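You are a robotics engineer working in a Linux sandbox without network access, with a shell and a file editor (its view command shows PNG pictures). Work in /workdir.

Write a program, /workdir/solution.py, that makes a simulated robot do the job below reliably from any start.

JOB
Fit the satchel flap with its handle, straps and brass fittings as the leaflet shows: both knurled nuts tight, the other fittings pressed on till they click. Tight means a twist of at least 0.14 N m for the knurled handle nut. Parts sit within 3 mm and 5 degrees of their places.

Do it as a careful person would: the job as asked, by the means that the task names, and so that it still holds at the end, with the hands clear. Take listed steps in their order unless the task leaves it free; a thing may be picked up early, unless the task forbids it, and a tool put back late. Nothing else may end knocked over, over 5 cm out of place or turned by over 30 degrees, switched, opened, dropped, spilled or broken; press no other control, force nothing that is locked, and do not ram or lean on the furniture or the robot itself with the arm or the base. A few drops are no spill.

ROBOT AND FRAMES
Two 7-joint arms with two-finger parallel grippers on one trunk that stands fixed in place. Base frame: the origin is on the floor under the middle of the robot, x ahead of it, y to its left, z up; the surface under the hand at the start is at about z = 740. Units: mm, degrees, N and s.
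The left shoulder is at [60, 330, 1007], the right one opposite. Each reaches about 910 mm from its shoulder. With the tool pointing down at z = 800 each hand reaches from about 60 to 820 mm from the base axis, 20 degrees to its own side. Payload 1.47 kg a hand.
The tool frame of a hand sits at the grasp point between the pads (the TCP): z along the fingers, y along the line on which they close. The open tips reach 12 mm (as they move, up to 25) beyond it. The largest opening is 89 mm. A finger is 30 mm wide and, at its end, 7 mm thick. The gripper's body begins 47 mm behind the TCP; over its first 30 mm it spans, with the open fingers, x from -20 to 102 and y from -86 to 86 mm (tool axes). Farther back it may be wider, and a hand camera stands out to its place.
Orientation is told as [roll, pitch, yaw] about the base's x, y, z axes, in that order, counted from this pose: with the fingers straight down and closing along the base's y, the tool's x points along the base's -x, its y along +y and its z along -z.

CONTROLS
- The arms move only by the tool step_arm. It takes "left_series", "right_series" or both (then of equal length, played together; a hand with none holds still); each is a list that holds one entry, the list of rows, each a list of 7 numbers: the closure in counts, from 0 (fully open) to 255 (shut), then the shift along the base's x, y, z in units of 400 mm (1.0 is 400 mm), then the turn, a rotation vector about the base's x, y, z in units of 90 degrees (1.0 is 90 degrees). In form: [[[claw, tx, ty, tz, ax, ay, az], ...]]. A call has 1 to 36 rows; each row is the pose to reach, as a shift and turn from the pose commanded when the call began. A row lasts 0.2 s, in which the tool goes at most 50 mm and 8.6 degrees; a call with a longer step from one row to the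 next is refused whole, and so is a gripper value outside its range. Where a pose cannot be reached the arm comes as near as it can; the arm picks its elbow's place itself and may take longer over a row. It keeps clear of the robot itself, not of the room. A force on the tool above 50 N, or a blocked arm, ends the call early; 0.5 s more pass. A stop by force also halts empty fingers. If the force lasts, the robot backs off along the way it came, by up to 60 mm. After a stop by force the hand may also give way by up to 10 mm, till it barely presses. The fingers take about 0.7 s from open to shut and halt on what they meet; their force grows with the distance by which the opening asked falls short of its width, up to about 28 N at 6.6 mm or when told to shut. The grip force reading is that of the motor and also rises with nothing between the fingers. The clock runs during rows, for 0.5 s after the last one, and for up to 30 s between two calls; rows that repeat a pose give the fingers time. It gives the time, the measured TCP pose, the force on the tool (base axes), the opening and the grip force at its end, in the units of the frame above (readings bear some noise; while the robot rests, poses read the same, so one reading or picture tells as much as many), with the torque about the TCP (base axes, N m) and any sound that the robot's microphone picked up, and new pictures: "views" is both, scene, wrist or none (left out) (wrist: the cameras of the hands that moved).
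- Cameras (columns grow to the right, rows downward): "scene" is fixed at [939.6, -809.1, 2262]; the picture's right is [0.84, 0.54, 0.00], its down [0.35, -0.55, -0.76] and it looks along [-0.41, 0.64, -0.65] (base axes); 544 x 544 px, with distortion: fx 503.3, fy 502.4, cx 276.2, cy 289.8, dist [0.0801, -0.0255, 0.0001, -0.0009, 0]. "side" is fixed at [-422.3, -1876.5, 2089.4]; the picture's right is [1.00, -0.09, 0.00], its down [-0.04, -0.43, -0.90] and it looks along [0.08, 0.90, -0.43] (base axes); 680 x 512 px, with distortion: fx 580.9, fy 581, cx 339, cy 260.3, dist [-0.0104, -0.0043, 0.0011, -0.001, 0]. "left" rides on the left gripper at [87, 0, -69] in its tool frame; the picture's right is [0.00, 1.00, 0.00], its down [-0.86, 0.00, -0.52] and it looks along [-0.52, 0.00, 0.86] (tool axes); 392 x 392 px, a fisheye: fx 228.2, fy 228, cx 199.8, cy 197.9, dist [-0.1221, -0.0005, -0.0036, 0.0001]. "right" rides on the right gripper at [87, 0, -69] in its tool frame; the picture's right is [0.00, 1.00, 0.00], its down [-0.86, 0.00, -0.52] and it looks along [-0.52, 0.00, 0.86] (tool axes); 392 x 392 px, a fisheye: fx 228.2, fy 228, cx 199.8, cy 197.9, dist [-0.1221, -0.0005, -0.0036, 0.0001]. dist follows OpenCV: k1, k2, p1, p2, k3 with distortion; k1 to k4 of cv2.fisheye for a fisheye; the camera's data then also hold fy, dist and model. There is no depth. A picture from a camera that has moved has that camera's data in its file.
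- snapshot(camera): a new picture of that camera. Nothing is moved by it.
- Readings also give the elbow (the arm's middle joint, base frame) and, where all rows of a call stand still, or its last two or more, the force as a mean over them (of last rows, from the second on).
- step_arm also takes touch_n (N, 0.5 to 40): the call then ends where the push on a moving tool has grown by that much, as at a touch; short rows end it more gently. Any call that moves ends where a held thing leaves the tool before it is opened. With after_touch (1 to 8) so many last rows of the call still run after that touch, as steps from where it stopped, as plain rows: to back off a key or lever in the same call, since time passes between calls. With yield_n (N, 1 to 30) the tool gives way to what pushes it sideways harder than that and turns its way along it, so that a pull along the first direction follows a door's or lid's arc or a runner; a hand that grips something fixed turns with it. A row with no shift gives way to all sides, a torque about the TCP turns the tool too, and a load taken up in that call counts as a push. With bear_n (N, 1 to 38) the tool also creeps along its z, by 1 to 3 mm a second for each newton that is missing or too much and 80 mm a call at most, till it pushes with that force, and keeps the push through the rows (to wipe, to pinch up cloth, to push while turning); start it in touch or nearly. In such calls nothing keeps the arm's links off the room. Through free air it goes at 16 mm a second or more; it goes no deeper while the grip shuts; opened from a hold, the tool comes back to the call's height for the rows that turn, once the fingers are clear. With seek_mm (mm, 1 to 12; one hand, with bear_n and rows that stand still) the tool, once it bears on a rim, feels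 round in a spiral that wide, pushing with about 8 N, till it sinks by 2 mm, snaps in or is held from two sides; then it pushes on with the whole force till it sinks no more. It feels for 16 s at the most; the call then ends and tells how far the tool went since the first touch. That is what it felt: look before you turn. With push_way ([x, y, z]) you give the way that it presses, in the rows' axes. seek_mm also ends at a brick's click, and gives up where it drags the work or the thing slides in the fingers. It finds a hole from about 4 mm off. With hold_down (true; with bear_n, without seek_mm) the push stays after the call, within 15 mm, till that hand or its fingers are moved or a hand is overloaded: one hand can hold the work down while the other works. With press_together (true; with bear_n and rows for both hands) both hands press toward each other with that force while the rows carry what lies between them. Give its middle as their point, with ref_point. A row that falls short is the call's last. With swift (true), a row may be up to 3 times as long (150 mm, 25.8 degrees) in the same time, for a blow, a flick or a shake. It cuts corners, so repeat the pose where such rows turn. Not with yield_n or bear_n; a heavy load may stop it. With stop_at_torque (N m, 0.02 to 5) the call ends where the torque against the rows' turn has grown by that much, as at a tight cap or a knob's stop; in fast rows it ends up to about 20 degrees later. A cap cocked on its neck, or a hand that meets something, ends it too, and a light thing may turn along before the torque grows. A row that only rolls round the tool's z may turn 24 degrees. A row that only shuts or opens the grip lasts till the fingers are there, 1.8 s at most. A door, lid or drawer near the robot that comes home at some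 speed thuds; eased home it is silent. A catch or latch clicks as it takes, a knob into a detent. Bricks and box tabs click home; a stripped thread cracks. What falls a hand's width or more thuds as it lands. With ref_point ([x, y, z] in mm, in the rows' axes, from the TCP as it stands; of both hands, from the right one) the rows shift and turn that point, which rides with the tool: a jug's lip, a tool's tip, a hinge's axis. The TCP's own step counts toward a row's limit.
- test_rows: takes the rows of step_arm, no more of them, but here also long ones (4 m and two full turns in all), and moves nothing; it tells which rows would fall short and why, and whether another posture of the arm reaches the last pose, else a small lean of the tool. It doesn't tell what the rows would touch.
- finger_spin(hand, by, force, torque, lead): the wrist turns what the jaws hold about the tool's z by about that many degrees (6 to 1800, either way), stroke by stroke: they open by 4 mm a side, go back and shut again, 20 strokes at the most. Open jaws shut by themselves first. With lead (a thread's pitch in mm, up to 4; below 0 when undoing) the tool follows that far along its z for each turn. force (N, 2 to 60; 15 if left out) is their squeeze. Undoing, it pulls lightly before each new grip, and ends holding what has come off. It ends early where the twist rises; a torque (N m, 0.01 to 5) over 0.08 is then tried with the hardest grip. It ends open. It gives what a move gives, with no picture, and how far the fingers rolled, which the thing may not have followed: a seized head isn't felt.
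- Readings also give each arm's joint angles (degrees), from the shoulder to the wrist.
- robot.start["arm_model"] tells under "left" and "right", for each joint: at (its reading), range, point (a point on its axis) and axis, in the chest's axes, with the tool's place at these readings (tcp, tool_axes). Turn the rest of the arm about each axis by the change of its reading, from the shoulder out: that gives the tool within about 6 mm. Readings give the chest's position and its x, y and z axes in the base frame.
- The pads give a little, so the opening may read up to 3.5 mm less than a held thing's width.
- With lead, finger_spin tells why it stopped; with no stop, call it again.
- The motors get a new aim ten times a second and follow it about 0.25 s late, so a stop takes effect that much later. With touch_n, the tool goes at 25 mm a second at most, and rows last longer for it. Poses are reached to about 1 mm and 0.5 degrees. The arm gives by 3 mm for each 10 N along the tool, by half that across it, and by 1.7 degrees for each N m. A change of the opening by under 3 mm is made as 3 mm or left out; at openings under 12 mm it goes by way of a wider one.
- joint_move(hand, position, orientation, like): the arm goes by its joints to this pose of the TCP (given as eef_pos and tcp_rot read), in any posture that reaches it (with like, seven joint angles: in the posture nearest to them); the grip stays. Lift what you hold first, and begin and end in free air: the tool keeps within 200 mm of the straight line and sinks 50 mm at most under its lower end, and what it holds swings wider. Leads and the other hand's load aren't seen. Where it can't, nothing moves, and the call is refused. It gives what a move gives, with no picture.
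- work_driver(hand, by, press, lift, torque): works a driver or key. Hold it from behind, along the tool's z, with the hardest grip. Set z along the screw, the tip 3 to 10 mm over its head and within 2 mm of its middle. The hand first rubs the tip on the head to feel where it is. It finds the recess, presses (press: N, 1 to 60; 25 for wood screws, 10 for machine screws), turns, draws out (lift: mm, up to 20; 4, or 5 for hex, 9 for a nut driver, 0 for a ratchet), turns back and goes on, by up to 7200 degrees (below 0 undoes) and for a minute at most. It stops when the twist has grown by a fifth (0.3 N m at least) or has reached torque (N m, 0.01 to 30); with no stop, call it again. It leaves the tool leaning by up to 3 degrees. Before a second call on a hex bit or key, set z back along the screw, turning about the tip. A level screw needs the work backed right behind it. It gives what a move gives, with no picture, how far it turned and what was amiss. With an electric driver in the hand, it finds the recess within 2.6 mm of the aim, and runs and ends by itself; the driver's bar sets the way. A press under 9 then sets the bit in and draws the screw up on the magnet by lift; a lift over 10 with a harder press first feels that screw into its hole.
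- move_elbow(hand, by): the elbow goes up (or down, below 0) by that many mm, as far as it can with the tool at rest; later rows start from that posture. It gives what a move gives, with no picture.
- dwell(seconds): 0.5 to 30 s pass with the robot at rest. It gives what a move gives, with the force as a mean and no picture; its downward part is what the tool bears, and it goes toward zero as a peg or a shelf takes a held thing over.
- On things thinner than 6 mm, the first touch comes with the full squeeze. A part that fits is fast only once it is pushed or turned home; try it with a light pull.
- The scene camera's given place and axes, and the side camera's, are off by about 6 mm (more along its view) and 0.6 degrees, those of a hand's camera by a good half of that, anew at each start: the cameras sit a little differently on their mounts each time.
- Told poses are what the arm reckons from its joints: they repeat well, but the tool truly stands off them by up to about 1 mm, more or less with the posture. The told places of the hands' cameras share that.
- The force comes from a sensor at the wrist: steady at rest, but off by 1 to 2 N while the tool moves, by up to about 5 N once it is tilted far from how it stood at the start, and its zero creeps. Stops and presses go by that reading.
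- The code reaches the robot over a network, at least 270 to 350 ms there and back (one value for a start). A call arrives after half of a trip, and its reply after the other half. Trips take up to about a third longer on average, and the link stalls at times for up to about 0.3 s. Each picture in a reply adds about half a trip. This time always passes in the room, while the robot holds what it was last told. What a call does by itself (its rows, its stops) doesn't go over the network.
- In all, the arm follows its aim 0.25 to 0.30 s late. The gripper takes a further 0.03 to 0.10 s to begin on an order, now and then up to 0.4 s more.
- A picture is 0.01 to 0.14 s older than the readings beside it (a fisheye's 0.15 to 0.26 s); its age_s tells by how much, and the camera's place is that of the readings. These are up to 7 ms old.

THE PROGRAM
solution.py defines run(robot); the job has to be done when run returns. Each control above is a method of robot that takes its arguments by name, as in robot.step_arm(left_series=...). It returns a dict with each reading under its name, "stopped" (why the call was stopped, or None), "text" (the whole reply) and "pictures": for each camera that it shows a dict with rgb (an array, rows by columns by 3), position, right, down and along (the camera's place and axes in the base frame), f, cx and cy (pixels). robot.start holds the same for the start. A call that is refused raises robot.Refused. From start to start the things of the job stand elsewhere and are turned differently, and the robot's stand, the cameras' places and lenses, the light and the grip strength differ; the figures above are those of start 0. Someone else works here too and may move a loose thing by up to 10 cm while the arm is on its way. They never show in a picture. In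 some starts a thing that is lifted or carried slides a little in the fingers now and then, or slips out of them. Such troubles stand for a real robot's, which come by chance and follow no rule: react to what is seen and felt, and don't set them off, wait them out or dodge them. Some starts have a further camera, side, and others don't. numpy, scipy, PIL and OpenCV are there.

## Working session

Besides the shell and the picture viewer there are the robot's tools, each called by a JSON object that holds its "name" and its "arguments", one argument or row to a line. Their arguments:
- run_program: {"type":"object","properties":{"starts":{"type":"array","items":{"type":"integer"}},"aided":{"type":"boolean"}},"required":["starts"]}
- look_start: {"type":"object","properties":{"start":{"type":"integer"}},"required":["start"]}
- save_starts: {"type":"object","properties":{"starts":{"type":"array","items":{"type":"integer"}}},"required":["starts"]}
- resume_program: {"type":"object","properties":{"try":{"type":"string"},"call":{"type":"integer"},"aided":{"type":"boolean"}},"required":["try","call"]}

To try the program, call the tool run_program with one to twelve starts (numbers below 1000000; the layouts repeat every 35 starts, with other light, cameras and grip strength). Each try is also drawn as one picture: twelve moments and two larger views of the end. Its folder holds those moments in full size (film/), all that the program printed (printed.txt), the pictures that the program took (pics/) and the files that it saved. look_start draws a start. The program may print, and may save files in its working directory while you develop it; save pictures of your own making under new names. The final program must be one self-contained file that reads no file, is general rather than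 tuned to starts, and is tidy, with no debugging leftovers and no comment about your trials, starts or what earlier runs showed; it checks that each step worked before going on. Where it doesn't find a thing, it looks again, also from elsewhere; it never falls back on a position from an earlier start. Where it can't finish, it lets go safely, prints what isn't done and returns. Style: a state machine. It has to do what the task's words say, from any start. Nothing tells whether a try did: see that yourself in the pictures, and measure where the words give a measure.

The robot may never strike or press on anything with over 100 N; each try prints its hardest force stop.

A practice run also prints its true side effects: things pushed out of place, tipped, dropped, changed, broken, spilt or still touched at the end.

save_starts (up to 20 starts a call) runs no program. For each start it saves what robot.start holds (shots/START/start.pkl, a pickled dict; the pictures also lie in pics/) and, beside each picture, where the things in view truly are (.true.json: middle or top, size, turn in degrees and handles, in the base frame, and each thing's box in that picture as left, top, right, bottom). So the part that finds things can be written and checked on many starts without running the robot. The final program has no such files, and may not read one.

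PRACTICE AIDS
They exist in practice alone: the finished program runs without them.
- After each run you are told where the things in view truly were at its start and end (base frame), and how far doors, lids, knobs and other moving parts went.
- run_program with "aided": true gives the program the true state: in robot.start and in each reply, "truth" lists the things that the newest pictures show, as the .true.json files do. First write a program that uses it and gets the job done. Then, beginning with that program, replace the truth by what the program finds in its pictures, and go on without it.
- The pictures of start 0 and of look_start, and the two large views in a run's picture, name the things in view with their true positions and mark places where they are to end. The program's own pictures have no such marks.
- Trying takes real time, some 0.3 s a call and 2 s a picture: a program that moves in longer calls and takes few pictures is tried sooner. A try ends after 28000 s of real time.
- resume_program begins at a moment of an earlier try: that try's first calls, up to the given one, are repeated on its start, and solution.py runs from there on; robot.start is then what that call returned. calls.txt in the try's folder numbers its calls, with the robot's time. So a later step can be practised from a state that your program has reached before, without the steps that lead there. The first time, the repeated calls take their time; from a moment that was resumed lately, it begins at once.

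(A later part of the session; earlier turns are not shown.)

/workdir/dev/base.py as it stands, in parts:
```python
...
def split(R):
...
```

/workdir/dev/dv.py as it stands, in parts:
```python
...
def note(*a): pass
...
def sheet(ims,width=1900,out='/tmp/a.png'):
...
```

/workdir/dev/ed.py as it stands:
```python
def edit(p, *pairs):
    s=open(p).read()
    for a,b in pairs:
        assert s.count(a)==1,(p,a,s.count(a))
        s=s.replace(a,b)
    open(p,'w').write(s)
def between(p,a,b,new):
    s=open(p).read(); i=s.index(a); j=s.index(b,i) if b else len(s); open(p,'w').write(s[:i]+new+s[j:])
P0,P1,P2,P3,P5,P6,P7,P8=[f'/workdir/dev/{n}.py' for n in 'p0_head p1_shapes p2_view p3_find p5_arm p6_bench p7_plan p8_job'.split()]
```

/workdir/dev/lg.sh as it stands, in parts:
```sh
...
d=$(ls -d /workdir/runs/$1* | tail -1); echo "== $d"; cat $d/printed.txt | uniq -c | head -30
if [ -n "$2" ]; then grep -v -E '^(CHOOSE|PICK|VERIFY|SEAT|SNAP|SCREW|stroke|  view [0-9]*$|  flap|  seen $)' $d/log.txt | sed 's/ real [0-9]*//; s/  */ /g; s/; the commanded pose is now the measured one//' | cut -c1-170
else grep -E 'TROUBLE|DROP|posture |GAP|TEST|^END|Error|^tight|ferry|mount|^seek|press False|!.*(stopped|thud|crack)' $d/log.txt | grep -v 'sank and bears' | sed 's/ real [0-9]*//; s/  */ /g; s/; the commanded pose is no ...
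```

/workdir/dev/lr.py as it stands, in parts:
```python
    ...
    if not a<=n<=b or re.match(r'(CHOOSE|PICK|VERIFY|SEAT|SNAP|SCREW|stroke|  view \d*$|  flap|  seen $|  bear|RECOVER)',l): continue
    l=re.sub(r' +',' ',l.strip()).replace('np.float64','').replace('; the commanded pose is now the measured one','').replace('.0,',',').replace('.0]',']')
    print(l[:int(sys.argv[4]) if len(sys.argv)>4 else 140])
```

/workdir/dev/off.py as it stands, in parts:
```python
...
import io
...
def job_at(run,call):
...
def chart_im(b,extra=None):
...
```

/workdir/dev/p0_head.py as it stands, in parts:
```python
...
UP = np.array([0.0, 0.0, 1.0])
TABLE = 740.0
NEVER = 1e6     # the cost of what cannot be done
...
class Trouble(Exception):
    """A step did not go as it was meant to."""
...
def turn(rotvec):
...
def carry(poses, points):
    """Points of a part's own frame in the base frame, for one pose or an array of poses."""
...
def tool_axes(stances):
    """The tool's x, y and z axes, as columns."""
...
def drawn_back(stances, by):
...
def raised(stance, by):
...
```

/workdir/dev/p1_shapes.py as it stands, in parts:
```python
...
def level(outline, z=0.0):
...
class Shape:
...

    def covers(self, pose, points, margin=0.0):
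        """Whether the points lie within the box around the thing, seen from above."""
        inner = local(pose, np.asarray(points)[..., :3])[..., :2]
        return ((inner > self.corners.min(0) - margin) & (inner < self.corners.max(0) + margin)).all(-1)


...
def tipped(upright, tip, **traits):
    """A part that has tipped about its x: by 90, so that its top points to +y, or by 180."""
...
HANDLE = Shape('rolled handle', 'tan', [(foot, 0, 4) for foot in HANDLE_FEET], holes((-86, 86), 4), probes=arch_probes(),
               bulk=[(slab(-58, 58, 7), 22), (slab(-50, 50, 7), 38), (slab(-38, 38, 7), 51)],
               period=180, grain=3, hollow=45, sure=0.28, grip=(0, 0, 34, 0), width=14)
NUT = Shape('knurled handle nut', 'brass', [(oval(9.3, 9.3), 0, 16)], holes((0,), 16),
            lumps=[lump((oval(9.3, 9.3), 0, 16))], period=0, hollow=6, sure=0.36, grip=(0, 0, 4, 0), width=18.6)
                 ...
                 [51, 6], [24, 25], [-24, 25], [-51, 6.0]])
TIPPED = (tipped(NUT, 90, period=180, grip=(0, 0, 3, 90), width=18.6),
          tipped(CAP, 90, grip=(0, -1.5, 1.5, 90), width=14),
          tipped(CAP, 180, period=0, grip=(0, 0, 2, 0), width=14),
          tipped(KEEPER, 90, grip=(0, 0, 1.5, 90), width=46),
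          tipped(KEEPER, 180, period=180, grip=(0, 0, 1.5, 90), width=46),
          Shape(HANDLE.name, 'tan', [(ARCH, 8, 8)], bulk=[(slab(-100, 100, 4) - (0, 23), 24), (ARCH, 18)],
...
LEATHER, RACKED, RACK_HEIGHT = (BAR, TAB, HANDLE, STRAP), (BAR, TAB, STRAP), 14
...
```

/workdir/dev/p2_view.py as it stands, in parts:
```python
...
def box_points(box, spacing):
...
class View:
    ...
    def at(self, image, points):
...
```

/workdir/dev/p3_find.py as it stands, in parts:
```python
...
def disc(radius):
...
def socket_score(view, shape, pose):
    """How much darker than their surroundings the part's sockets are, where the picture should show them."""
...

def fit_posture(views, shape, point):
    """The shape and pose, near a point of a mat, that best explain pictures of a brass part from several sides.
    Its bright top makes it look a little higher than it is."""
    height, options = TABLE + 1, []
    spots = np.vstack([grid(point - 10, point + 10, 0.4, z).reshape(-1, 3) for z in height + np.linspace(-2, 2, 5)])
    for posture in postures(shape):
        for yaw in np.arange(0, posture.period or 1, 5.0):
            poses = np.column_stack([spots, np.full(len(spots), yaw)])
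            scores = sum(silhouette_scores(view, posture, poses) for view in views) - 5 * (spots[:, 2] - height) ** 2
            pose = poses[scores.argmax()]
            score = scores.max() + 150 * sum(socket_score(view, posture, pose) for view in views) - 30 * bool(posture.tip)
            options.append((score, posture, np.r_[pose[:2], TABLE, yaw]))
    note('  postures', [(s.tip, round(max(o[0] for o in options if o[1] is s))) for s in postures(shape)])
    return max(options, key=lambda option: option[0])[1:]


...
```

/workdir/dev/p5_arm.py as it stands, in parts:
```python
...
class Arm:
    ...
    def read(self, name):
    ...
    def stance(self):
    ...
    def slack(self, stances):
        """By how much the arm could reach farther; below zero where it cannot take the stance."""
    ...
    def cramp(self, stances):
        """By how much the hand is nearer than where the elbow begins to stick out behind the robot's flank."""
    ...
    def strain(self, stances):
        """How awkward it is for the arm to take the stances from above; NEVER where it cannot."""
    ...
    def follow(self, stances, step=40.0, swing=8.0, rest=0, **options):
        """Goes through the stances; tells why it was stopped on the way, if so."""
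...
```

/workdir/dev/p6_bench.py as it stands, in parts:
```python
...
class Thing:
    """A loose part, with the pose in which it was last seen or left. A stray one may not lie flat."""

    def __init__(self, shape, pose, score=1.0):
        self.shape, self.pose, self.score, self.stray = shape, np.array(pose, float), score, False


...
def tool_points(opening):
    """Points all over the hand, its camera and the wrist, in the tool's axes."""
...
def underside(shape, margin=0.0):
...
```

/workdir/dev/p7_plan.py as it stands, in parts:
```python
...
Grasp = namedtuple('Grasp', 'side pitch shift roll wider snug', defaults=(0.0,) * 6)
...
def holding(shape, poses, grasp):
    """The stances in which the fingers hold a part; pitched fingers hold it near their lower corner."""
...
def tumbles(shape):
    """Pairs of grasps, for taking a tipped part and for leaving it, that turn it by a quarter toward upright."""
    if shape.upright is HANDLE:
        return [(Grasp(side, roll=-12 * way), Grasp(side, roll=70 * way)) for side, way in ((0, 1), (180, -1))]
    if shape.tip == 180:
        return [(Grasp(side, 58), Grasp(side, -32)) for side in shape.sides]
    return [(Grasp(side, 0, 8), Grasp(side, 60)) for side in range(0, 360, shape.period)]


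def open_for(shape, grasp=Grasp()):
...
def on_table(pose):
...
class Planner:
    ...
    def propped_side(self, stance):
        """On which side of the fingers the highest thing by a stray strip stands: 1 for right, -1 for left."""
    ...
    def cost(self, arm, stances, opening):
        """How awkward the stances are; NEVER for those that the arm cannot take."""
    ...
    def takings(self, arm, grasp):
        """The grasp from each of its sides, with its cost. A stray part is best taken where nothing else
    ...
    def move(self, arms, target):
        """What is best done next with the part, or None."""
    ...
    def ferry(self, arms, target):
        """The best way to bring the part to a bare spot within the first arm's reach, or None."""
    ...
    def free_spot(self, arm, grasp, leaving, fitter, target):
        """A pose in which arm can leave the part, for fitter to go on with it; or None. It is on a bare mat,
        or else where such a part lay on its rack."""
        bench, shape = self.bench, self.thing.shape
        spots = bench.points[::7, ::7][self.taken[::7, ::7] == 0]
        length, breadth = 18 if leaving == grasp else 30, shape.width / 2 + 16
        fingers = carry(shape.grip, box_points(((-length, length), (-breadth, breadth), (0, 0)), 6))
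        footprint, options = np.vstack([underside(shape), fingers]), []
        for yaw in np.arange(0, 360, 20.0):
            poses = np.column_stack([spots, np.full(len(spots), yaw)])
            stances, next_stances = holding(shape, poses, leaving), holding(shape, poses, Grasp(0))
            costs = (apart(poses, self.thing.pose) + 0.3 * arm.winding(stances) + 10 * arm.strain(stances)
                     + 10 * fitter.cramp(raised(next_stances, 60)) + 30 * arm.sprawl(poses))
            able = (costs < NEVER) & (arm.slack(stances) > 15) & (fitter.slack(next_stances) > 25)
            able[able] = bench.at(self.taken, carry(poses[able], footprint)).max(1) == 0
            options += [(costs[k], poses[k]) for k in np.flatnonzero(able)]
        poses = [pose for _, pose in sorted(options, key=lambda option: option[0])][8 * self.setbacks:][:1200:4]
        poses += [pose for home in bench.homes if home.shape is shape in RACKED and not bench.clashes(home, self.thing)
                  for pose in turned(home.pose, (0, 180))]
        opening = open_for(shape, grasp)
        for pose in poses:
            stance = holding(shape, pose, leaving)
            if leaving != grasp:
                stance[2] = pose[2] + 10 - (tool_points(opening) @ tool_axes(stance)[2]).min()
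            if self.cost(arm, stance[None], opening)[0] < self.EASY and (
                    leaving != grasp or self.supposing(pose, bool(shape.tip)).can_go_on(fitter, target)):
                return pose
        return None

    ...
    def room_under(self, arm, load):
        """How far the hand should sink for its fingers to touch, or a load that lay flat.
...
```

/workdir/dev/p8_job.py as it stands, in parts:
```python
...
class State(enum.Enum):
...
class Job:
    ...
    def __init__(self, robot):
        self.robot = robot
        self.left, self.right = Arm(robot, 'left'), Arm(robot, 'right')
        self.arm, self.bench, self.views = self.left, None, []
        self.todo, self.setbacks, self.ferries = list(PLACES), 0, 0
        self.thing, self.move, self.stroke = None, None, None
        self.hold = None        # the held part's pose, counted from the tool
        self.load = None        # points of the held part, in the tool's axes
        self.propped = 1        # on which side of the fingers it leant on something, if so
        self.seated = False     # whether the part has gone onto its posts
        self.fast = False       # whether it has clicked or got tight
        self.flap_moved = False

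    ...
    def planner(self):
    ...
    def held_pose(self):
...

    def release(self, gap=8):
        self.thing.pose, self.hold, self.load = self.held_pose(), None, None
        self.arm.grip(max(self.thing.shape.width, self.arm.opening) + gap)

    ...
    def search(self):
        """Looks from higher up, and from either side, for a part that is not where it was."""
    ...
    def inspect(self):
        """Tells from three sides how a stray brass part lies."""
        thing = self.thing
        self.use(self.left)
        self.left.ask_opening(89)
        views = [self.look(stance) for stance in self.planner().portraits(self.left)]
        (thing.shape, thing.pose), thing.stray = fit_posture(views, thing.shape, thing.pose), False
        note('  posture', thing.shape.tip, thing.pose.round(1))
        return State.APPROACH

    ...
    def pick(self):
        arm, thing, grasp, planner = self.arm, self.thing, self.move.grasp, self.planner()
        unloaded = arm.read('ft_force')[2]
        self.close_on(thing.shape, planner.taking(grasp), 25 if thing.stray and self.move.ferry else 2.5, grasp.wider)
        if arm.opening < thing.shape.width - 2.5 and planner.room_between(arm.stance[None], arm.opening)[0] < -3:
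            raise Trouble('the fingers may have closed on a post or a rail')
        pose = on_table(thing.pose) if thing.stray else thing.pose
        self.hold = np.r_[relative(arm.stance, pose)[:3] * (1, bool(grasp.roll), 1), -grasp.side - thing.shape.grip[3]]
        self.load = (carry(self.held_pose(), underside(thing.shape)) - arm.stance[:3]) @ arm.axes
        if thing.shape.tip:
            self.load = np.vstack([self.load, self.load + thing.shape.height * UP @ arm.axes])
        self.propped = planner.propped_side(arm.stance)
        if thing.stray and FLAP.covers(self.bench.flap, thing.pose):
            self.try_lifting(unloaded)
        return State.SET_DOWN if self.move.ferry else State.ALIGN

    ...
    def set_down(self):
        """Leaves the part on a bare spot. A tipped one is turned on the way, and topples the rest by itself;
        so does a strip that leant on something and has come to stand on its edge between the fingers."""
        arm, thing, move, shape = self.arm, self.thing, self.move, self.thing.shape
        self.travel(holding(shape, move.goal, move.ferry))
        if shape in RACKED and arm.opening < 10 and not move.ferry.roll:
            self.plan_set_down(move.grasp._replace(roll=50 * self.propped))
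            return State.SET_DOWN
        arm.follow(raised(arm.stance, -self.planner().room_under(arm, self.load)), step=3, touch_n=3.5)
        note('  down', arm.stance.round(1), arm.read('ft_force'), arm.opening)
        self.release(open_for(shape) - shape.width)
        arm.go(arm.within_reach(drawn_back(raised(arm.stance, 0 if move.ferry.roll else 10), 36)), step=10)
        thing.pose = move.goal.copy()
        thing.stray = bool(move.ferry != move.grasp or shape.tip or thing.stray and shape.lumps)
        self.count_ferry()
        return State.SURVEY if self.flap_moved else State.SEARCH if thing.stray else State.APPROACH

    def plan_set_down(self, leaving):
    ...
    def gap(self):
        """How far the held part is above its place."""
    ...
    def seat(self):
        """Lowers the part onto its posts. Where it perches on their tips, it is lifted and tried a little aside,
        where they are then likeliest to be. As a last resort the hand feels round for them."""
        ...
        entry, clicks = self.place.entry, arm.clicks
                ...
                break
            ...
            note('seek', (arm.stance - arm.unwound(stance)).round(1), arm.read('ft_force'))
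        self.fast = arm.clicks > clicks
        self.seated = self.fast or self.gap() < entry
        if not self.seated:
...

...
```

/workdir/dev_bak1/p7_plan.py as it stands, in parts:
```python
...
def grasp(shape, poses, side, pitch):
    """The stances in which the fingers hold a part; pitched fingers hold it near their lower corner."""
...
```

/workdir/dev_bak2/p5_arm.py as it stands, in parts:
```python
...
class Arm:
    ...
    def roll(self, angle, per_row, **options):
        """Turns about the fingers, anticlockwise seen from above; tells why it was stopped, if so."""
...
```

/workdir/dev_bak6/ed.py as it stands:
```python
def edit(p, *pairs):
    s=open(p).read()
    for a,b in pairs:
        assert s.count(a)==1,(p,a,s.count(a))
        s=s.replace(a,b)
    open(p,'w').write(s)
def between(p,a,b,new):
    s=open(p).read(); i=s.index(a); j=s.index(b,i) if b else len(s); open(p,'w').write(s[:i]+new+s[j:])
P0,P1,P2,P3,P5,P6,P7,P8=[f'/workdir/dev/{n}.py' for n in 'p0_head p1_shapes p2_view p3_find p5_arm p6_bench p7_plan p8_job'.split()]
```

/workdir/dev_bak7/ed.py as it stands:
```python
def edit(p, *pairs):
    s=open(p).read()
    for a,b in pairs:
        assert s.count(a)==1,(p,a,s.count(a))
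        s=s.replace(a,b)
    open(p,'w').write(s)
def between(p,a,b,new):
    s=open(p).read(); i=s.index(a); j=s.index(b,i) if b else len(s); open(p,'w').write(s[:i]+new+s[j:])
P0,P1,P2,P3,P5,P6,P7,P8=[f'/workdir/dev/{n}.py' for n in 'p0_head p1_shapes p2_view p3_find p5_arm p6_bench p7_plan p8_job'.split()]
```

View /tmp/b.png

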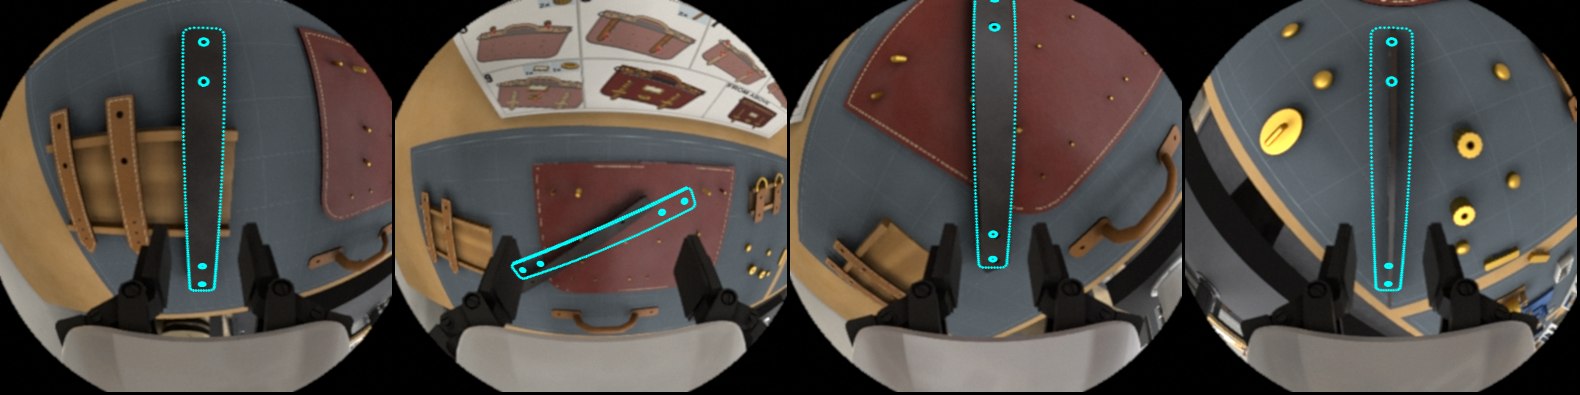

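```bash
cd /workdir; sed 's/ real [0-9]*//; s/  */ /g; s/np.float64//g' runs/048_start78/log.txt | grep -v -E '^ view [0-9]*$' | awk '/DROP rolled/{f=1} f' | head -64 | cut -c1-170
```

```text
 DROP rolled handle 137 [ 0. -45. 27. -537.]
RECOVER call 137 t 375 rolled handle
SEARCH call 140 t 380 rolled handle
 view 34 true [-75.8 15.4] z 731.0 766.7 yaw -82.0 89.8 tilt 101
 seen [(0, [540.0, 256.0, 740.0, 90.0], (0.28)), (90, [528.0, 252.0, 740.0, 97.0], (0.39)), (90, [539.0, 154.0, 740.0, 243.0], (0.3)), (90, [541.0, 156.0, 747.0, 243.0], 
APPROACH call 142 t 384 rolled handle
 view 35 true [ 3.9 -0.8] z 731.0 740.0 yaw -82.0 96.9 tilt 101
 seen [(90, [533.0, 251.0, 740.0, -262.0], (0.4)), (90, [533.0, 249.0, 740.0, 101.0], (0.38))]
 view 36 true [-1. -0.4] z 731.0 740.0 yaw -82.0 98.1 tilt 101
 seen [(90, [532.0, 252.0, 740.0, -262.0], (0.4)), (90, [532.0, 251.0, 740.0, 98.0], (0.4))]
 move 6 left 180.0 0.0 2.0 0.0 0.0 0.0 ferry0 tip90 [475. 220. 740. 100.] [ 532.5 251.5 740. -262.4] J [ 6. 11. 5.]
PICK call 146 t 407 rolled handle
 grip 13.9 [-0.5 -0.3 0.5 -0.1 -0.3 0.3]
SET_DOWN call 148 t 417 rolled handle
 down [458.2 213.6 767.7 -80.1 0. -0. ] [0.2 0.3 0.5] 13.9
SEARCH call 153 t 426 rolled handle
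 view 37 true [-1.3 -1.6] z 734.0 740.0 yaw -82.0 100.0 tilt 97
 seen [(90, [471.0, 218.0, 740.0, 98.0], (0.41)), (90, [473.0, 222.0, 740.0, 89.0], (0.39))]
APPROACH call 155 t 431 rolled handle
 view 38 true [2.6 0.3] z 734.0 740.0 yaw -82.0 98.0 tilt 97
 seen [(90, [474.0, 217.0, 740.0, 99.0], (0.38)), (90, [474.0, 218.0, 740.0, 97.0], (0.39))]
 move 4 left 180.0 0.0 2.0 0.0 0.0 0.0 ferry0 tip90 [475. 192. 740. 100.] [473.7 216.9 740. 99.1] J [9. 2. 8.]
PICK call 157 t 441 rolled handle
 grip 13.9 [ 0.2 0.5 -0.4 0.1 0.2 0. ]
SET_DOWN call 159 t 452 rolled handle
 down [458.9 185.8 766.6 -80.4 0.1 -0. ] [ 0.1 -0.2 0.1] 13.9
SEARCH call 164 t 461 rolled handle
 view 39 true [-1.3 0.4] z 734.0 740.0 yaw -82.0 100.0 tilt 97
 seen [(90, [473.0, 192.0, 740.0, 98.0], (0.43)), (90, [473.0, 192.0, 740.0, 98.0], (0.43))]
APPROACH call 166 t 465 rolled handle
 view 40 true [1. 0.1] z 734.0 740.0 yaw -82.0 98.4 tilt 97
 seen [(90, [474.0, 191.0, 740.0, 99.0], (0.39)), (90, [474.0, 191.0, 740.0, 99.0], (0.39))]
 move 3 left 180.0 0.0 2.0 0.0 0.0 0.0 ferry0 tip90 [447. 192. 740. 100.] [474.4 191. 740. 99.1] J [11. 4. 9.]
PICK call 168 t 476 rolled handle
 grip 13.9 [-0.4 0.1 0.2 -0.1 -0. -0.1]
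SET_DOWN call 170 t 486 rolled handle
 down [429.8 186.6 767.2 -80. -0. -0.1] [ 0.1 -0.1 0.6] 13.9
SEARCH call 175 t 494 rolled handle
 view 41 true [-2.3 0.4] z 734.0 740.0 yaw -81.0 100.0 tilt 97
 seen [(90, [442.0, 193.0, 740.0, 98.0], (0.42)), (90, [447.0, 195.0, 740.0, 105.0], (0.36))]
APPROACH call 177 t 499 rolled handle
 view 42 true [ 2.5 -1.3] z 734.0 740.0 yaw -81.0 98.4 tilt 97
 seen [(90, [445.0, 191.0, 740.0, 99.0], (0.38)), (90, [445.0, 191.0, 740.0, 101.0], (0.37))]
 move 3 left 180.0 0.0 2.0 0.0 0.0 0.0 ferry0 tip90 [447. 178. 740. 80.] [445.3 190.8 740. 100.7] J [12. -1. 9.]
PICK call 179 t 508 rolled handle
 grip 13.9 [ 0.2 -0.3 0. 0. -0. 0.3]
SET_DOWN call 181 t 517 rolled handle
 down [429.1 178.4 781.4 -99.7 0.2 -0.1] [ 0.1 -0.2 -0.3] 13.9
SEARCH call 186 t 526 rolled handle
 view 43 true [-2.3 2.4] z 734.0 740.0 yaw -101.0 80.0 tilt 97
 seen [(90, [443.0, 180.0, 740.0, 79.0], (0.4)), (90, [446.0, 185.0, 740.0, 69.0], (0.43))]
APPROACH call 188 t 531 rolled handle
 view 44 true [-0.9 -4.5] z 734.0 740.0 yaw -101.0 69.4 tilt 97
 seen [(90, [446.0, 183.0, 740.0, 72.0], (0.34)), (90, [446.0, 181.0, 740.0, 77.0], (0.42))]
 view 45 true [-0.8 -1. ] z 734.0 740.0 yaw -101.0 77.2 tilt 97
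 seen [(90, [445.0, 180.0, 740.0, 78.0], (0.39)), (90, [445.0, 180.0, 740.0, 78.0], (0.39))]
 move 4 left 180.0 0.0 2.0 0.0 0.0 0.0 ferry0 tip90 [461. 178. 740. 80.] [445. 180.1 740. 78.1] J [12. -0. 10.]
PICK call 194 t 558 rolled handle
 grip 13.9 [-0. -0.3 0. 0.2 0. -0. ]
SET_DOWN call 196 t 568 rolled handle
 down [443.4 177.8 766.8 -99.9 0. -0. ] [ 0.1 -0.1 0.3] 13.9
SEARCH call 201 t 577 rolled handle
 view 46 true [-1.3 -0.6] z 734.0 740.0 yaw -101.0 80.0 tilt 97
 seen [(90, [457.0, 178.0, 740.0, 79.0], (0.4)), (90, [457.0, 178.0, 740.0, 79.0], (0.4))]
```

```bash
cd /workdir; cat > /tmp/o4.py <<'E'
exec(open('/workdir/dev/off.py').read())
for a in sys.argv[1:]:
    run,call=a.split(':'); j=job_at(run,int(call)); j.setbacks=0
    p=j.planner(); t=j.thing; shape=t.shape; arm=j.left; bench=j.bench
    print(a,j.now,t.pose.round(1),arm.most_cramp)
    for g,l in tumbles(shape):
        print(np.round(g),'taking',p.takings(arm,g)[0][0],'spot',p.free_spot(arm,g,l,arm,j.target))
        spots = bench.points[::7, ::7][p.taken[::7, ::7] == 0]
        length, breadth = 30, shape.width / 2 + 16
        fingers = carry(shape.grip, box_points(((-length, length), (-breadth, breadth), (0, 0)), 6))
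        footprint=np.vstack([underside(shape), fingers])
        for yaw in np.arange(0,360,20.):
            poses=np.column_stack([spots,np.full(len(spots),yaw)]); st=holding(shape,poses,l)
            free=bench.at(p.taken,carry(poses,footprint)).max(1)==0
            able=(arm.strain(st)<NEVER)&(arm.slack(st)>15)&(arm.slack(holding(shape,poses,Grasp(0)))>25)
            s2=st[free&able].copy()
            for s in s2: s[2]=TABLE+10-(tool_points(open_for(shape))@tool_axes(s)[2]).min()
            c=p.cost(arm,s2,open_for(shape)) if len(s2) else [-1]
            if (free&able).any(): print('  ',yaw,free.sum(),able.sum(),(free&able).sum(),np.sort(c)[:4].round(),poses[free&able][np.argmin(c)], arm.strain(s2)[np.argmin(c)].round(),arm.cramp(drawn_back(s2,60))[np.argmin(c)].round())
im=chart_im(j.bench,p.taken==0)
cv2.polylines(im,[np.rint((carry(t.pose,level(shape.bulk[0][0]))[:,1::-1]-j.bench.low[::-1])/2).astype(np.int32)],True,(0,255,255))
sheet([cv2.resize(im,None,fx=1.5,fy=1.5)])
E
python3 /tmp/o4.py 048_start78:168
```

```text
048_start78:168 pick [474.4 191.  740.   99.1] 80.0
[  0.   0.   0. -12.   0.   0.] taking 41.571085881082844 spot [475.29 401.64 740.    60.  ]
   60.0 15 161 2 [3. 5.] [475.29 401.64 740.    60.  ] 3.0 0.0
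[180.   0.   0.  12.   0.   0.] taking 37.008101592266655 spot [475.29 401.64 740.    60.  ]
   60.0 15 161 2 [ 9. 11.] [475.29 401.64 740.    60.  ] 9.0 0.0
```

View /tmp/a.png

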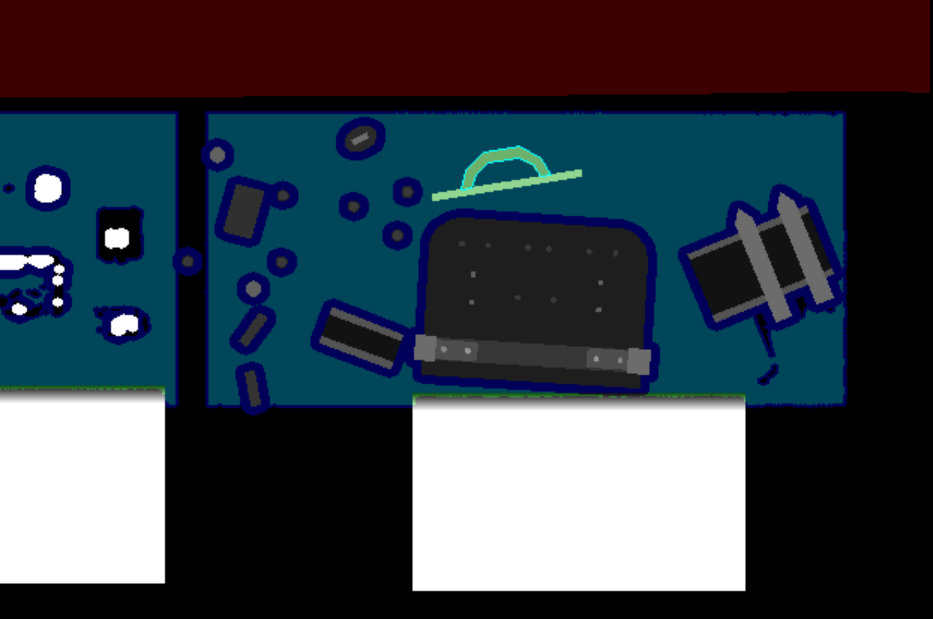

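```bash
cd /workdir; cat > /tmp/o5.py <<'E'
exec(open('/workdir/dev/off.py').read())
import re,os
done=set()
for d in sorted(glob.glob('/workdir/runs/04[4678]_*')):
    run=os.path.basename(d); lay=int(run.split('start')[1])%35
    m=re.search(r'ALIGN call (\d+) .*rolled handle',open(d+'/log.txt').read())
    if lay in done or not m: continue
    done.add(lay); j=job_at(run,int(m[1])); j.setbacks=0
    t=j.thing; t.shape=TIPPED[-1]; t.stray=True; p=j.planner(); shape=t.shape; bench=j.bench; out=[]
    g,l=tumbles(shape)[0]
    for arm in (j.left,j.right):
      for step,dy,marg in ((7,20,0),(4,10,0),(4,10,1)):
        n=0
        taken=p.taken if not marg else cv2.dilate(np.uint8(~bench.mat|(p.tight>0)),disc(1))
        for g,l in tumbles(shape):
          spots = bench.points[::step, ::step][taken[::step, ::step] == 0]
          length, breadth = 30, shape.width / 2 + 16
          fingers = carry(shape.grip, box_points(((-length, length), (-breadth, breadth), (0, 0)), 6))
          footprint=np.vstack([underside(shape), fingers])
          for yaw in np.arange(0,360,dy):
            poses=np.column_stack([spots,np.full(len(spots),yaw)]); st=holding(shape,poses,l)
            able=(arm.strain(st)<NEVER)&(arm.slack(st)>15)&(j.left.slack(holding(shape,poses,Grasp(0)))>25)
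            able[able]=bench.at(taken,carry(poses[able],footprint)).max(1)==0
            s2=st[able].copy()
            for s in s2: s[2]=TABLE+10-(tool_points(open_for(shape))@tool_axes(s)[2]).min()
            if len(s2): n+=(p.cost(arm,s2,open_for(shape))<30).sum()
        out.append(int(n))
    print(lay,run,out,flush=True)
E
python3 /tmp/o5.py
```

```text
1 044_start36 [30, 120, 254, 16, 95, 262]
3 044_start38 [0, 0, 19, 6, 52, 78]
5 044_start40 [180, 1182, 2028, 12, 77, 289]
6 044_start41 [177, 928, 1821, 55, 297, 709]
11 044_start46 [7, 28, 148, 6, 28, 108]
14 044_start49 [7, 33, 143, 0, 0, 4]
16 044_start51 [0, 0, 22, 0, 0, 0]
18 044_start53 [13, 24, 172, 22, 112, 232]
7 046_start42 [27, 169, 380, 7, 34, 143]
8 046_start43 [2, 22, 58, 12, 109, 151]
10 046_start45 [182, 1019, 1717, 2, 12, 69]
12 046_start47 [176, 1042, 1575, 46, 231, 382]
13 046_start48 [220, 1307, 1710, 0, 4, 14]
15 046_start50 [0, 0, 3, 2, 7, 102]
17 046_start52 [0, 0, 20, 6, 12, 36]
0 047_start35 [4, 1, 47, 0, 0, 0]
2 047_start37 [48, 328, 687, 2, 8, 20]
4 047_start39 [277, 1800, 3206, 14, 42, 108]
9 047_start44 [328, 2019, 2905, 0, 4, 92]
19 047_start54 [136, 909, 1362, 0, 0, 0]
```

```bash
cd /workdir; sed -i 's/for arm in (j.left,j.right):/for arm in (j.left,):/; s/((7,20,0),(4,10,0),(4,10,1))/((7,20,0),(7,10,0),(5,10,0))/; s/footprint=np.vstack(\[underside(shape), fingers\])/footprint=underside(HANDLE,2)+shape.grip[:3]/' /tmp/o5.py; python3 /tmp/o5.py; grep -h -A12 'SET_DOWN.*handle' runs/04[23]*/log.txt runs/039*/log.txt runs/048*/log.txt | grep -B3 -A3 'down.* -\?[67][0-9]\.[0-9]*\] ' | grep -E 'down|true' | sed 's/  */ /g' | head
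```

```text
1 044_start36 [35, 127, 257]
3 044_start38 [42, 62, 91]
5 044_start40 [438, 859, 1720]
6 044_start41 [378, 718, 1574]
11 044_start46 [35, 59, 116]
14 044_start49 [23, 65, 131]
16 044_start51 [6, 24, 37]
18 044_start53 [34, 64, 176]
7 046_start42 [58, 107, 204]
8 046_start43 [16, 23, 17]
10 046_start45 [333, 731, 1373]
12 046_start47 [403, 844, 1510]
13 046_start48 [310, 589, 1122]
15 046_start50 [1, 1, 11]
17 046_start52 [4, 14, 40]
0 047_start35 [25, 34, 57]
2 047_start37 [136, 287, 685]
4 047_start39 [455, 895, 1752]
9 047_start44 [690, 1349, 2593]
19 047_start54 [234, 439, 902]
 down [484.6 556. 792.8 60.8 0.9 69.6] [0.4 0.3 1. ] 13.9
 view 4 true [-13. 2.3] z 738.0 740.0 yaw -121.0 60.0 tilt 0
 down [505.6 629.8 792.7 20. -0.3 69.9] [-1.9 -0.4 -1.4] 14.1
 view 4 true [-5.5 11.9] z 738.0 740.0 yaw 22.0 20.0 tilt 0
```

```bash
cd /workdir; cat > /tmp/e.py <<'E'
exec(open('/workdir/dev/ed.py').read())
edit(P1,("""TIPPED = (tipped(NUT, 90, period=180, grip=(0, 0, 3, 90), width=18.6),
""","""TIPPED = (tipped(NUT, 90, grip=(0, 0, 3, 90), width=18.6),
          tipped(NUT, 180, period=0, grip=(0, 0, 3, 0), width=18.6),
"""),("""    def covers(self, pose""","""    def top(self, yaw):
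        \"\"\"The direction in which the thing's top points.\"\"\"
        return carry((0, 0, 0, yaw), UP @ turn((self.tip, 0, 0)))

    def covers(self, pose"""))
edit(P3,("def fit_posture(views, shape, point):","def fit_posture(views, shape, point, top):"),
("""    Its bright top makes it look a little higher than it is.\"\"\"""","""    In doubt its top points as given. Its shine makes it look a little higher than it is.\"\"\""""),
("""            score = scores.max() + 150 * sum(socket_score(view, posture, pose) for view in views) - 30 * bool(posture.tip)
            options.append((score, posture, np.r_[pose[:2], TABLE, yaw]))
""","""            score = scores.max() + 150 * sum(socket_score(view, posture, pose) for view in views)
            options.append((score + 30 * max(posture.top(yaw) @ top, 0), posture, np.r_[pose[:2], TABLE, yaw]))
"""))
edit(P6,("""    \"\"\"A loose part, with the pose in which it was last seen or left. A stray one may not lie flat.\"\"\"
""","""    \"\"\"A loose part, with the pose in which it was last seen or left. A stray one may not lie flat.\"\"\"
    top = UP    # where its top pointed when the fingers let go
"""))
edit(P7,("""    return [(Grasp(side, 0, 8), Grasp(side, 60)) for side in range(0, 360, shape.period)]
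""","""    return [(Grasp(0, 0, 8), Grasp(0, 60))]
"""),("""        bench, shape = self.bench, self.thing.shape
        spots = bench.points[::7, ::7][self.taken[::7, ::7] == 0]
        length, breadth = 18 if leaving == grasp else 30, shape.width / 2 + 16
        fingers = carry(shape.grip, box_points(((-length, length), (-breadth, breadth), (0, 0)), 6))
        footprint, options = np.vstack([underside(shape), fingers]), []
        for yaw in np.arange(0, 360, 20.0):
""","""        bench, shape, options = self.bench, self.thing.shape, []
        stride, swing, length = (7, 20.0, 18) if leaving == grasp else (5, 10.0, 30)
        spots, breadth = bench.points[::stride, ::stride][self.taken[::stride, ::stride] == 0], shape.width / 2 + 16
        fingers = carry(shape.grip, box_points(((-length, length), (-breadth, breadth), (0, 0)), 6))
        stood_up = shape.upright is HANDLE and leaving != grasp
        footprint = carry(shape.grip, underside(HANDLE, 2)) if stood_up else np.vstack([underside(shape), fingers])
        for yaw in np.arange(0, 360, swing):
"""),("""        poses = [pose for _, pose in sorted(options, key=lambda option: option[0])][8 * self.setbacks:][:1200:4]
""","""        poses = [pose for _, pose in sorted(options, key=lambda option: option[0])[:1200]]
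        poses = list(np.roll(poses, -8 * self.setbacks, 0)[::1 + len(poses) // 400])
"""))
edit(P8,("""        self.propped = 1 ""","""        self.top = UP           # where its top points, in the tool's axes
        self.propped = 1 """),
("""        self.thing.pose, self.hold, self.load = self.held_pose(), None, None
""","""        self.thing.pose, self.thing.top = self.held_pose(), self.arm.axes @ self.top
        self.hold = self.load = None
"""),
("fit_posture(views, thing.shape, thing.pose), False","fit_posture(views, thing.shape, thing.pose, thing.top), False"),
("""        self.load = (carry(self.held_pose(), underside(thing.shape)) - arm.stance[:3]) @ arm.axes
        if thing.shape.tip:
            self.load = np.vstack([self.load, self.load + thing.shape.height * UP @ arm.axes])
        self.propped = planner.propped_side(arm.stance)
""","""        self.load, self.top = self.load_at(self.held_pose()), thing.shape.top(pose[3]) @ arm.axes
        if thing.shape.tip:
            self.load = np.vstack([self.load, self.load_at(raised(self.held_pose(), thing.shape.height))])
        self.propped = planner.propped_side(arm.stance)
"""),
("""    def release(self, gap=8):""","""    def load_at(self, pose):
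        return (carry(pose, underside(self.thing.shape)) - self.arm.stance[:3]) @ self.arm.axes

    def release(self, gap=8):"""),
("""        if shape in RACKED and arm.opening < 10 and not move.ferry.roll:
            self.plan_set_down(move.grasp._replace(roll=50 * self.propped))
            return State.SET_DOWN
        arm.follow(raised(arm.stance, -self.planner().room_under(arm, self.load)), step=3, touch_n=3.5)
        note('  down', arm.stance.round(1), arm.read('ft_force'), arm.opening)
""","""        arm.follow(raised(arm.stance, -self.planner().room_under(arm, self.load)), step=3, touch_n=3.5)
        note('  down', arm.stance.round(1), arm.read('ft_force'), arm.opening)
        if shape in RACKED and arm.opening < shape.width - 5 and not move.ferry.roll:
            self.load = self.load_at(on_table(self.held_pose()))
            self.plan_set_down(move.grasp._replace(roll=50 * self.propped))
            return State.SET_DOWN
"""),
("""        self.fast = arm.clicks > clicks
        self.seated""","""        if shape is NUT and self.gap() < 2:
            self.top = -UP @ arm.axes
            raise Trouble('the nut slides down without meeting the thread: it is upside down')
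        self.fast = arm.clicks > clicks
        self.seated"""))
E
python3 /tmp/e.py; cat dev/mkr.sh; grep -n -E '^(ALIGN|SEAT|SET_DOWN|PICK|APPROACH)' runs/048_start87/log.txt | sed -n 34,44p; grep -h 'down ' runs/04[4-8]*/log.txt runs/039*/log.txt | awk '{print $NF}' | sort -n | uniq -c | awk '{printf "%s:%s ",$2,$1}'
```

```text
#!/bin/bash
# mkr.sh run:call ... : one build that resumes any of them (told apart by the time)
cd /workdir; cat dev/p[0-9]_*.py dev/z_dev.py dev/x_one.py > solution.py
python3 - "$@" >> solution.py <<'P'
import sys,re
T={}
for a in sys.argv[1:]:
    r,c=a.split(':'); T[float(re.findall(rf'call {c} t (\d+)',open(f'/workdir/runs/{r}/log.txt').read())[0])]=(r,int(c))
print(f"_run = run\ndef run(robot):\n    global RESUME\n    T = {T}; RESUME = T[min(T, key=lambda t: abs(t - robot.start['time']))]\n    _run(robot)")
P
python3 -m py_compile solution.py && rm -rf __pycache__
159:ALIGN call 150 t 437 real 747 rolled handle
163:SEAT call 152 t 443 real 755 rolled handle
170:APPROACH call 158 t 454 real 764 knurled handle nut
174:PICK call 160 t 460 real 768 knurled handle nut
176:ALIGN call 162 t 465 real 771 knurled handle nut
180:SEAT call 165 t 475 real 785 knurled handle nut
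202:APPROACH call 238 t 621 real 1000 knurled handle nut
206:PICK call 243 t 636 real 1011 knurled handle nut
208:SET_DOWN call 245 t 641 real 1014 knurled handle nut
210:APPROACH call 250 t 652 real 1025 knurled handle nut
214:PICK call 255 t 665 real 1036 knurled handle nut
4.0:1 4.1:2 5.9:2 6.0:2 11.9:5 12.0:18 12.1:5 12.7:1 13.1:1 13.3:4 13.5:15 13.6:7 13.7:15 13.9:32 14.0:22 14.1:3 14.3:1 14.5:2 14.8:1 15.6:1 18.3:3 18.4:8 18.5:1 18.7:3 18.8:17 18.9:5 21.6:3 21.7:1 21.8:2 21.9:1 22.0:11 22.3:1 23.5:5 23.6:2 23.7:1 23.8:1 23.9:8 24.0:11 24.1:5 24.2:2 25.8:1 26.1:1 27.5:1 27.6:2 27.7:1 27.9:1 28.0:4 28.1:6 29.9:2 30.0:4 30.1:1 30.7:1 38.0:5 38.1:3 43.5:1 46.0:4 
```

```bash
cd /workdir; sed -i 's/arm.opening < shape.width - 5 and not move.ferry.roll/arm.opening < 10 and not move.ferry.roll/' dev/p8_job.py; dev/mkr.sh 048_start87:331 048_start75:36 048_start78:166; cat dev/x_one.py
```

```text
_choose = Job.choose; FIRST = []
def choose(self):
    FIRST.append(len(self.todo))
    if len(self.todo) < START_TODO: self.todo = []; return State.END
    return _choose(self)
Job.choose = choose
_restore = restore
def restore(j, *a):
    global START_TODO
    r = _restore(j, *a); START_TODO = len(j.todo); j.setbacks = 1
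    return r
```

{"name": "resume_program", "arguments": {
  "try": "048_start87",
  "call": 331,
  "aided": true
}}

```text
start 87: the program ran to its end; ended at 1208 s after 145 calls; force stops 0; side effects: none; picture: runs/049_start87/film.png
truly, at the start (base frame, mm): satchel flap middle [649.0, 210.0, 753.0], turned -89.0 degrees; handle bar middle [570.0, 446.0, 756.0], turned 14.0 degrees; pointed strap middle [557.0, 504.0, 756.0], turned -76.0 degrees; pointed strap middle [542.0, 562.0, 756.0], turned -76.0 degrees; ring tab middle [685.0, -3.0, 758.0], turned 14.0 degrees; ring tab middle [700.0, -61.0, 758.0], turned 14.0 degrees; rolled handle middle [436.0, 171.0, 765.0], turned 78.0 degrees; knurled handle nut middle [415.0, -99.0, 748.0], turned 153.0 degrees; strap keeper middle [486.0, -92.0, 744.0], turned 129.0 degrees; knurled handle nut middle [772.0, -182.0, 748.0], turned -156.0 degrees; strap keeper middle [530.0, 25.0, 744.0], turned 1.0 degrees; rivet cap middle [510.0, 271.0, 745.0], turned -43.0 degrees; rivet cap middle [811.0, -150.0, 745.0], turned -161.0 degrees; rivet cap middle [515.0, -15.0, 745.0], turned 133.0 degrees; rivet cap middle [588.0, -167.0, 745.0], turned -159.0 degrees; rivet cap middle [497.0, 74.0, 745.0], turned -136.0 degrees
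truly, at the end (base frame, mm): satchel flap middle [650.0, 210.0, 753.0], turned -90.0 degrees; handle bar middle [721.0, 209.0, 747.0], turned -90.0 degrees; pointed strap middle [557.0, 504.0, 756.0], turned -76.0 degrees; pointed strap middle [542.0, 563.0, 756.0], turned -76.0 degrees; ring tab middle [719.0, 95.0, 753.0], turned -90.0 degrees; ring tab middle [722.0, 324.0, 753.0], turned 90.0 degrees; rolled handle middle [720.0, 210.0, 778.0], turned -90.0 degrees; knurled handle nut middle [719.0, 124.0, 765.0], turned -108.0 degrees; strap keeper middle [486.0, -92.0, 744.0], turned 129.0 degrees; knurled handle nut middle [721.0, 296.0, 765.0], turned 115.0 degrees; strap keeper middle [529.0, 26.0, 744.0], turned 3.0 degrees; rivet cap middle [510.0, 271.0, 745.0], turned -43.0 degrees; rivet cap middle [811.0, -150.0, 745.0], turned -161.0 degrees; rivet cap middle [607.0, 22.0, 745.0], turned -37.0 degrees; oval turn lock middle [651.0, -235.0, 749.0], turned -70.0 degrees; name card frame middle [560.0, -111.0, 744.0], turned 156.0 degrees
seat: the nut slides down without meeting the thread: it is upside down
```

{"name": "resume_program", "arguments": {
  "try": "048_start75",
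  "call": 36,
  "aided": true
}}

```text
start 75: the program ran to its end; ended at 282 s after 52 calls; force stops 0; side effects: none; picture: runs/050_start75/film.png
truly, at the start (base frame, mm): satchel flap middle [546.0, 278.0, 753.0], turned -88.0 degrees; handle bar middle [511.0, 534.0, 756.0], turned -11.0 degrees; pointed strap middle [524.0, 593.0, 756.0], turned -101.0 degrees; pointed strap middle [535.0, 651.0, 756.0], turned -101.0 degrees; ring tab middle [611.0, 69.0, 758.0], turned 12.0 degrees; ring tab middle [624.0, 10.0, 758.0], turned 12.0 degrees; rolled handle middle [377.0, 321.0, 765.0], turned 92.0 degrees; knurled handle nut middle [456.0, 15.0, 748.0], turned -108.0 degrees; strap keeper middle [456.0, -135.0, 744.0], turned -7.0 degrees; knurled handle nut middle [431.0, -40.0, 748.0], turned 134.0 degrees; strap keeper middle [515.0, -183.0, 744.0], turned 139.0 degrees; rivet cap middle [324.0, 307.0, 745.0], turned -30.0 degrees; rivet cap middle [390.0, 104.0, 745.0], turned 8.0 degrees; rivet cap middle [391.0, 164.0, 745.0], turned 38.0 degrees; rivet cap middle [511.0, 55.0, 745.0], turned 131.0 degrees; rivet cap middle [486.0, -39.0, 745.0], turned 60.0 degrees
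truly, at the end (base frame, mm): satchel flap middle [546.0, 278.0, 753.0], turned -88.0 degrees; handle bar middle [617.0, 281.0, 747.0], turned -88.0 degrees; pointed strap middle [524.0, 593.0, 756.0], turned -101.0 degrees; pointed strap middle [535.0, 651.0, 756.0], turned -101.0 degrees; ring tab middle [611.0, 69.0, 758.0], turned 12.0 degrees; ring tab middle [624.0, 10.0, 758.0], turned 12.0 degrees; rolled handle middle [377.0, 321.0, 765.0], turned 92.0 degrees; knurled handle nut middle [456.0, 15.0, 748.0], turned -108.0 degrees; strap keeper middle [456.0, -135.0, 744.0], turned -7.0 degrees; knurled handle nut middle [431.0, -40.0, 748.0], turned 134.0 degrees; strap keeper middle [515.0, -183.0, 744.0], turned 139.0 degrees; rivet cap middle [391.0, 164.0, 745.0], turned 38.0 degrees; oval turn lock middle [341.0, 92.0, 749.0], turned 5.0 degrees; name card frame middle [707.0, -149.0, 744.0], turned -104.0 degrees; satchel leaflet middle [811.0, 262.0, 873.0], turned -89.0 degrees; tab rest middle [615.0, 40.0, 747.0], turned -78.0 degrees
align: the part slipped out of the fingers
```

{"name": "resume_program", "arguments": {
  "try": "048_start78",
  "call": 166,
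  "aided": true
}}

```text
start 78: the program ran to its end; ended at 603 s after 57 calls; force stops 0; side effects: none; picture: runs/051_start78/film.png
truly, at the start (base frame, mm): satchel flap middle [653.0, 233.0, 753.0], turned -94.0 degrees; handle bar middle [624.0, 477.0, 756.0], turned 22.0 degrees; pointed strap middle [602.0, 533.0, 756.0], turned -68.0 degrees; pointed strap middle [580.0, 588.0, 756.0], turned -68.0 degrees; ring tab middle [712.0, 28.0, 758.0], turned -21.0 degrees; ring tab middle [691.0, -29.0, 758.0], turned -21.0 degrees; rolled handle middle [460.0, 260.0, 765.0], turned -80.0 degrees; knurled handle nut middle [457.0, -191.0, 748.0], turned -136.0 degrees; strap keeper middle [689.0, -143.0, 744.0], turned -37.0 degrees; knurled handle nut middle [635.0, -143.0, 748.0], turned -5.0 degrees; strap keeper middle [767.0, -144.0, 744.0], turned -168.0 degrees; rivet cap middle [524.0, -9.0, 745.0], turned -94.0 degrees; rivet cap middle [563.0, 49.0, 745.0], turned 123.0 degrees; rivet cap middle [505.0, 62.0, 745.0], turned -130.0 degrees; rivet cap middle [511.0, -104.0, 745.0], turned -79.0 degrees; rivet cap middle [599.0, -231.0, 745.0], turned 145.0 degrees
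truly, at the end (base frame, mm): satchel flap middle [651.0, 235.0, 753.0], turned -94.0 degrees; handle bar middle [721.0, 231.0, 747.0], turned -93.0 degrees; pointed strap middle [602.0, 533.0, 756.0], turned -68.0 degrees; pointed strap middle [580.0, 588.0, 756.0], turned -68.0 degrees; ring tab middle [714.0, 117.0, 753.0], turned -94.0 degrees; ring tab middle [729.0, 345.0, 753.0], turned 87.0 degrees; rolled handle middle [721.0, 230.0, 778.0], turned 86.0 degrees; knurled handle nut middle [457.0, -191.0, 748.0], turned -136.0 degrees; strap keeper middle [689.0, -143.0, 744.0], turned -37.0 degrees; knurled handle nut middle [635.0, -143.0, 748.0], turned -5.0 degrees; strap keeper middle [767.0, -144.0, 744.0], turned -168.0 degrees; rivet cap middle [563.0, 49.0, 745.0], turned 123.0 degrees; rivet cap middle [505.0, 62.0, 745.0], turned -130.0 degrees; rivet cap middle [599.0, -231.0, 745.0], turned 145.0 degrees; oval turn lock middle [435.0, 0.0, 749.0], turned 114.0 degrees; name card frame middle [531.0, -156.0, 744.0], turned 164.0 degrees
```

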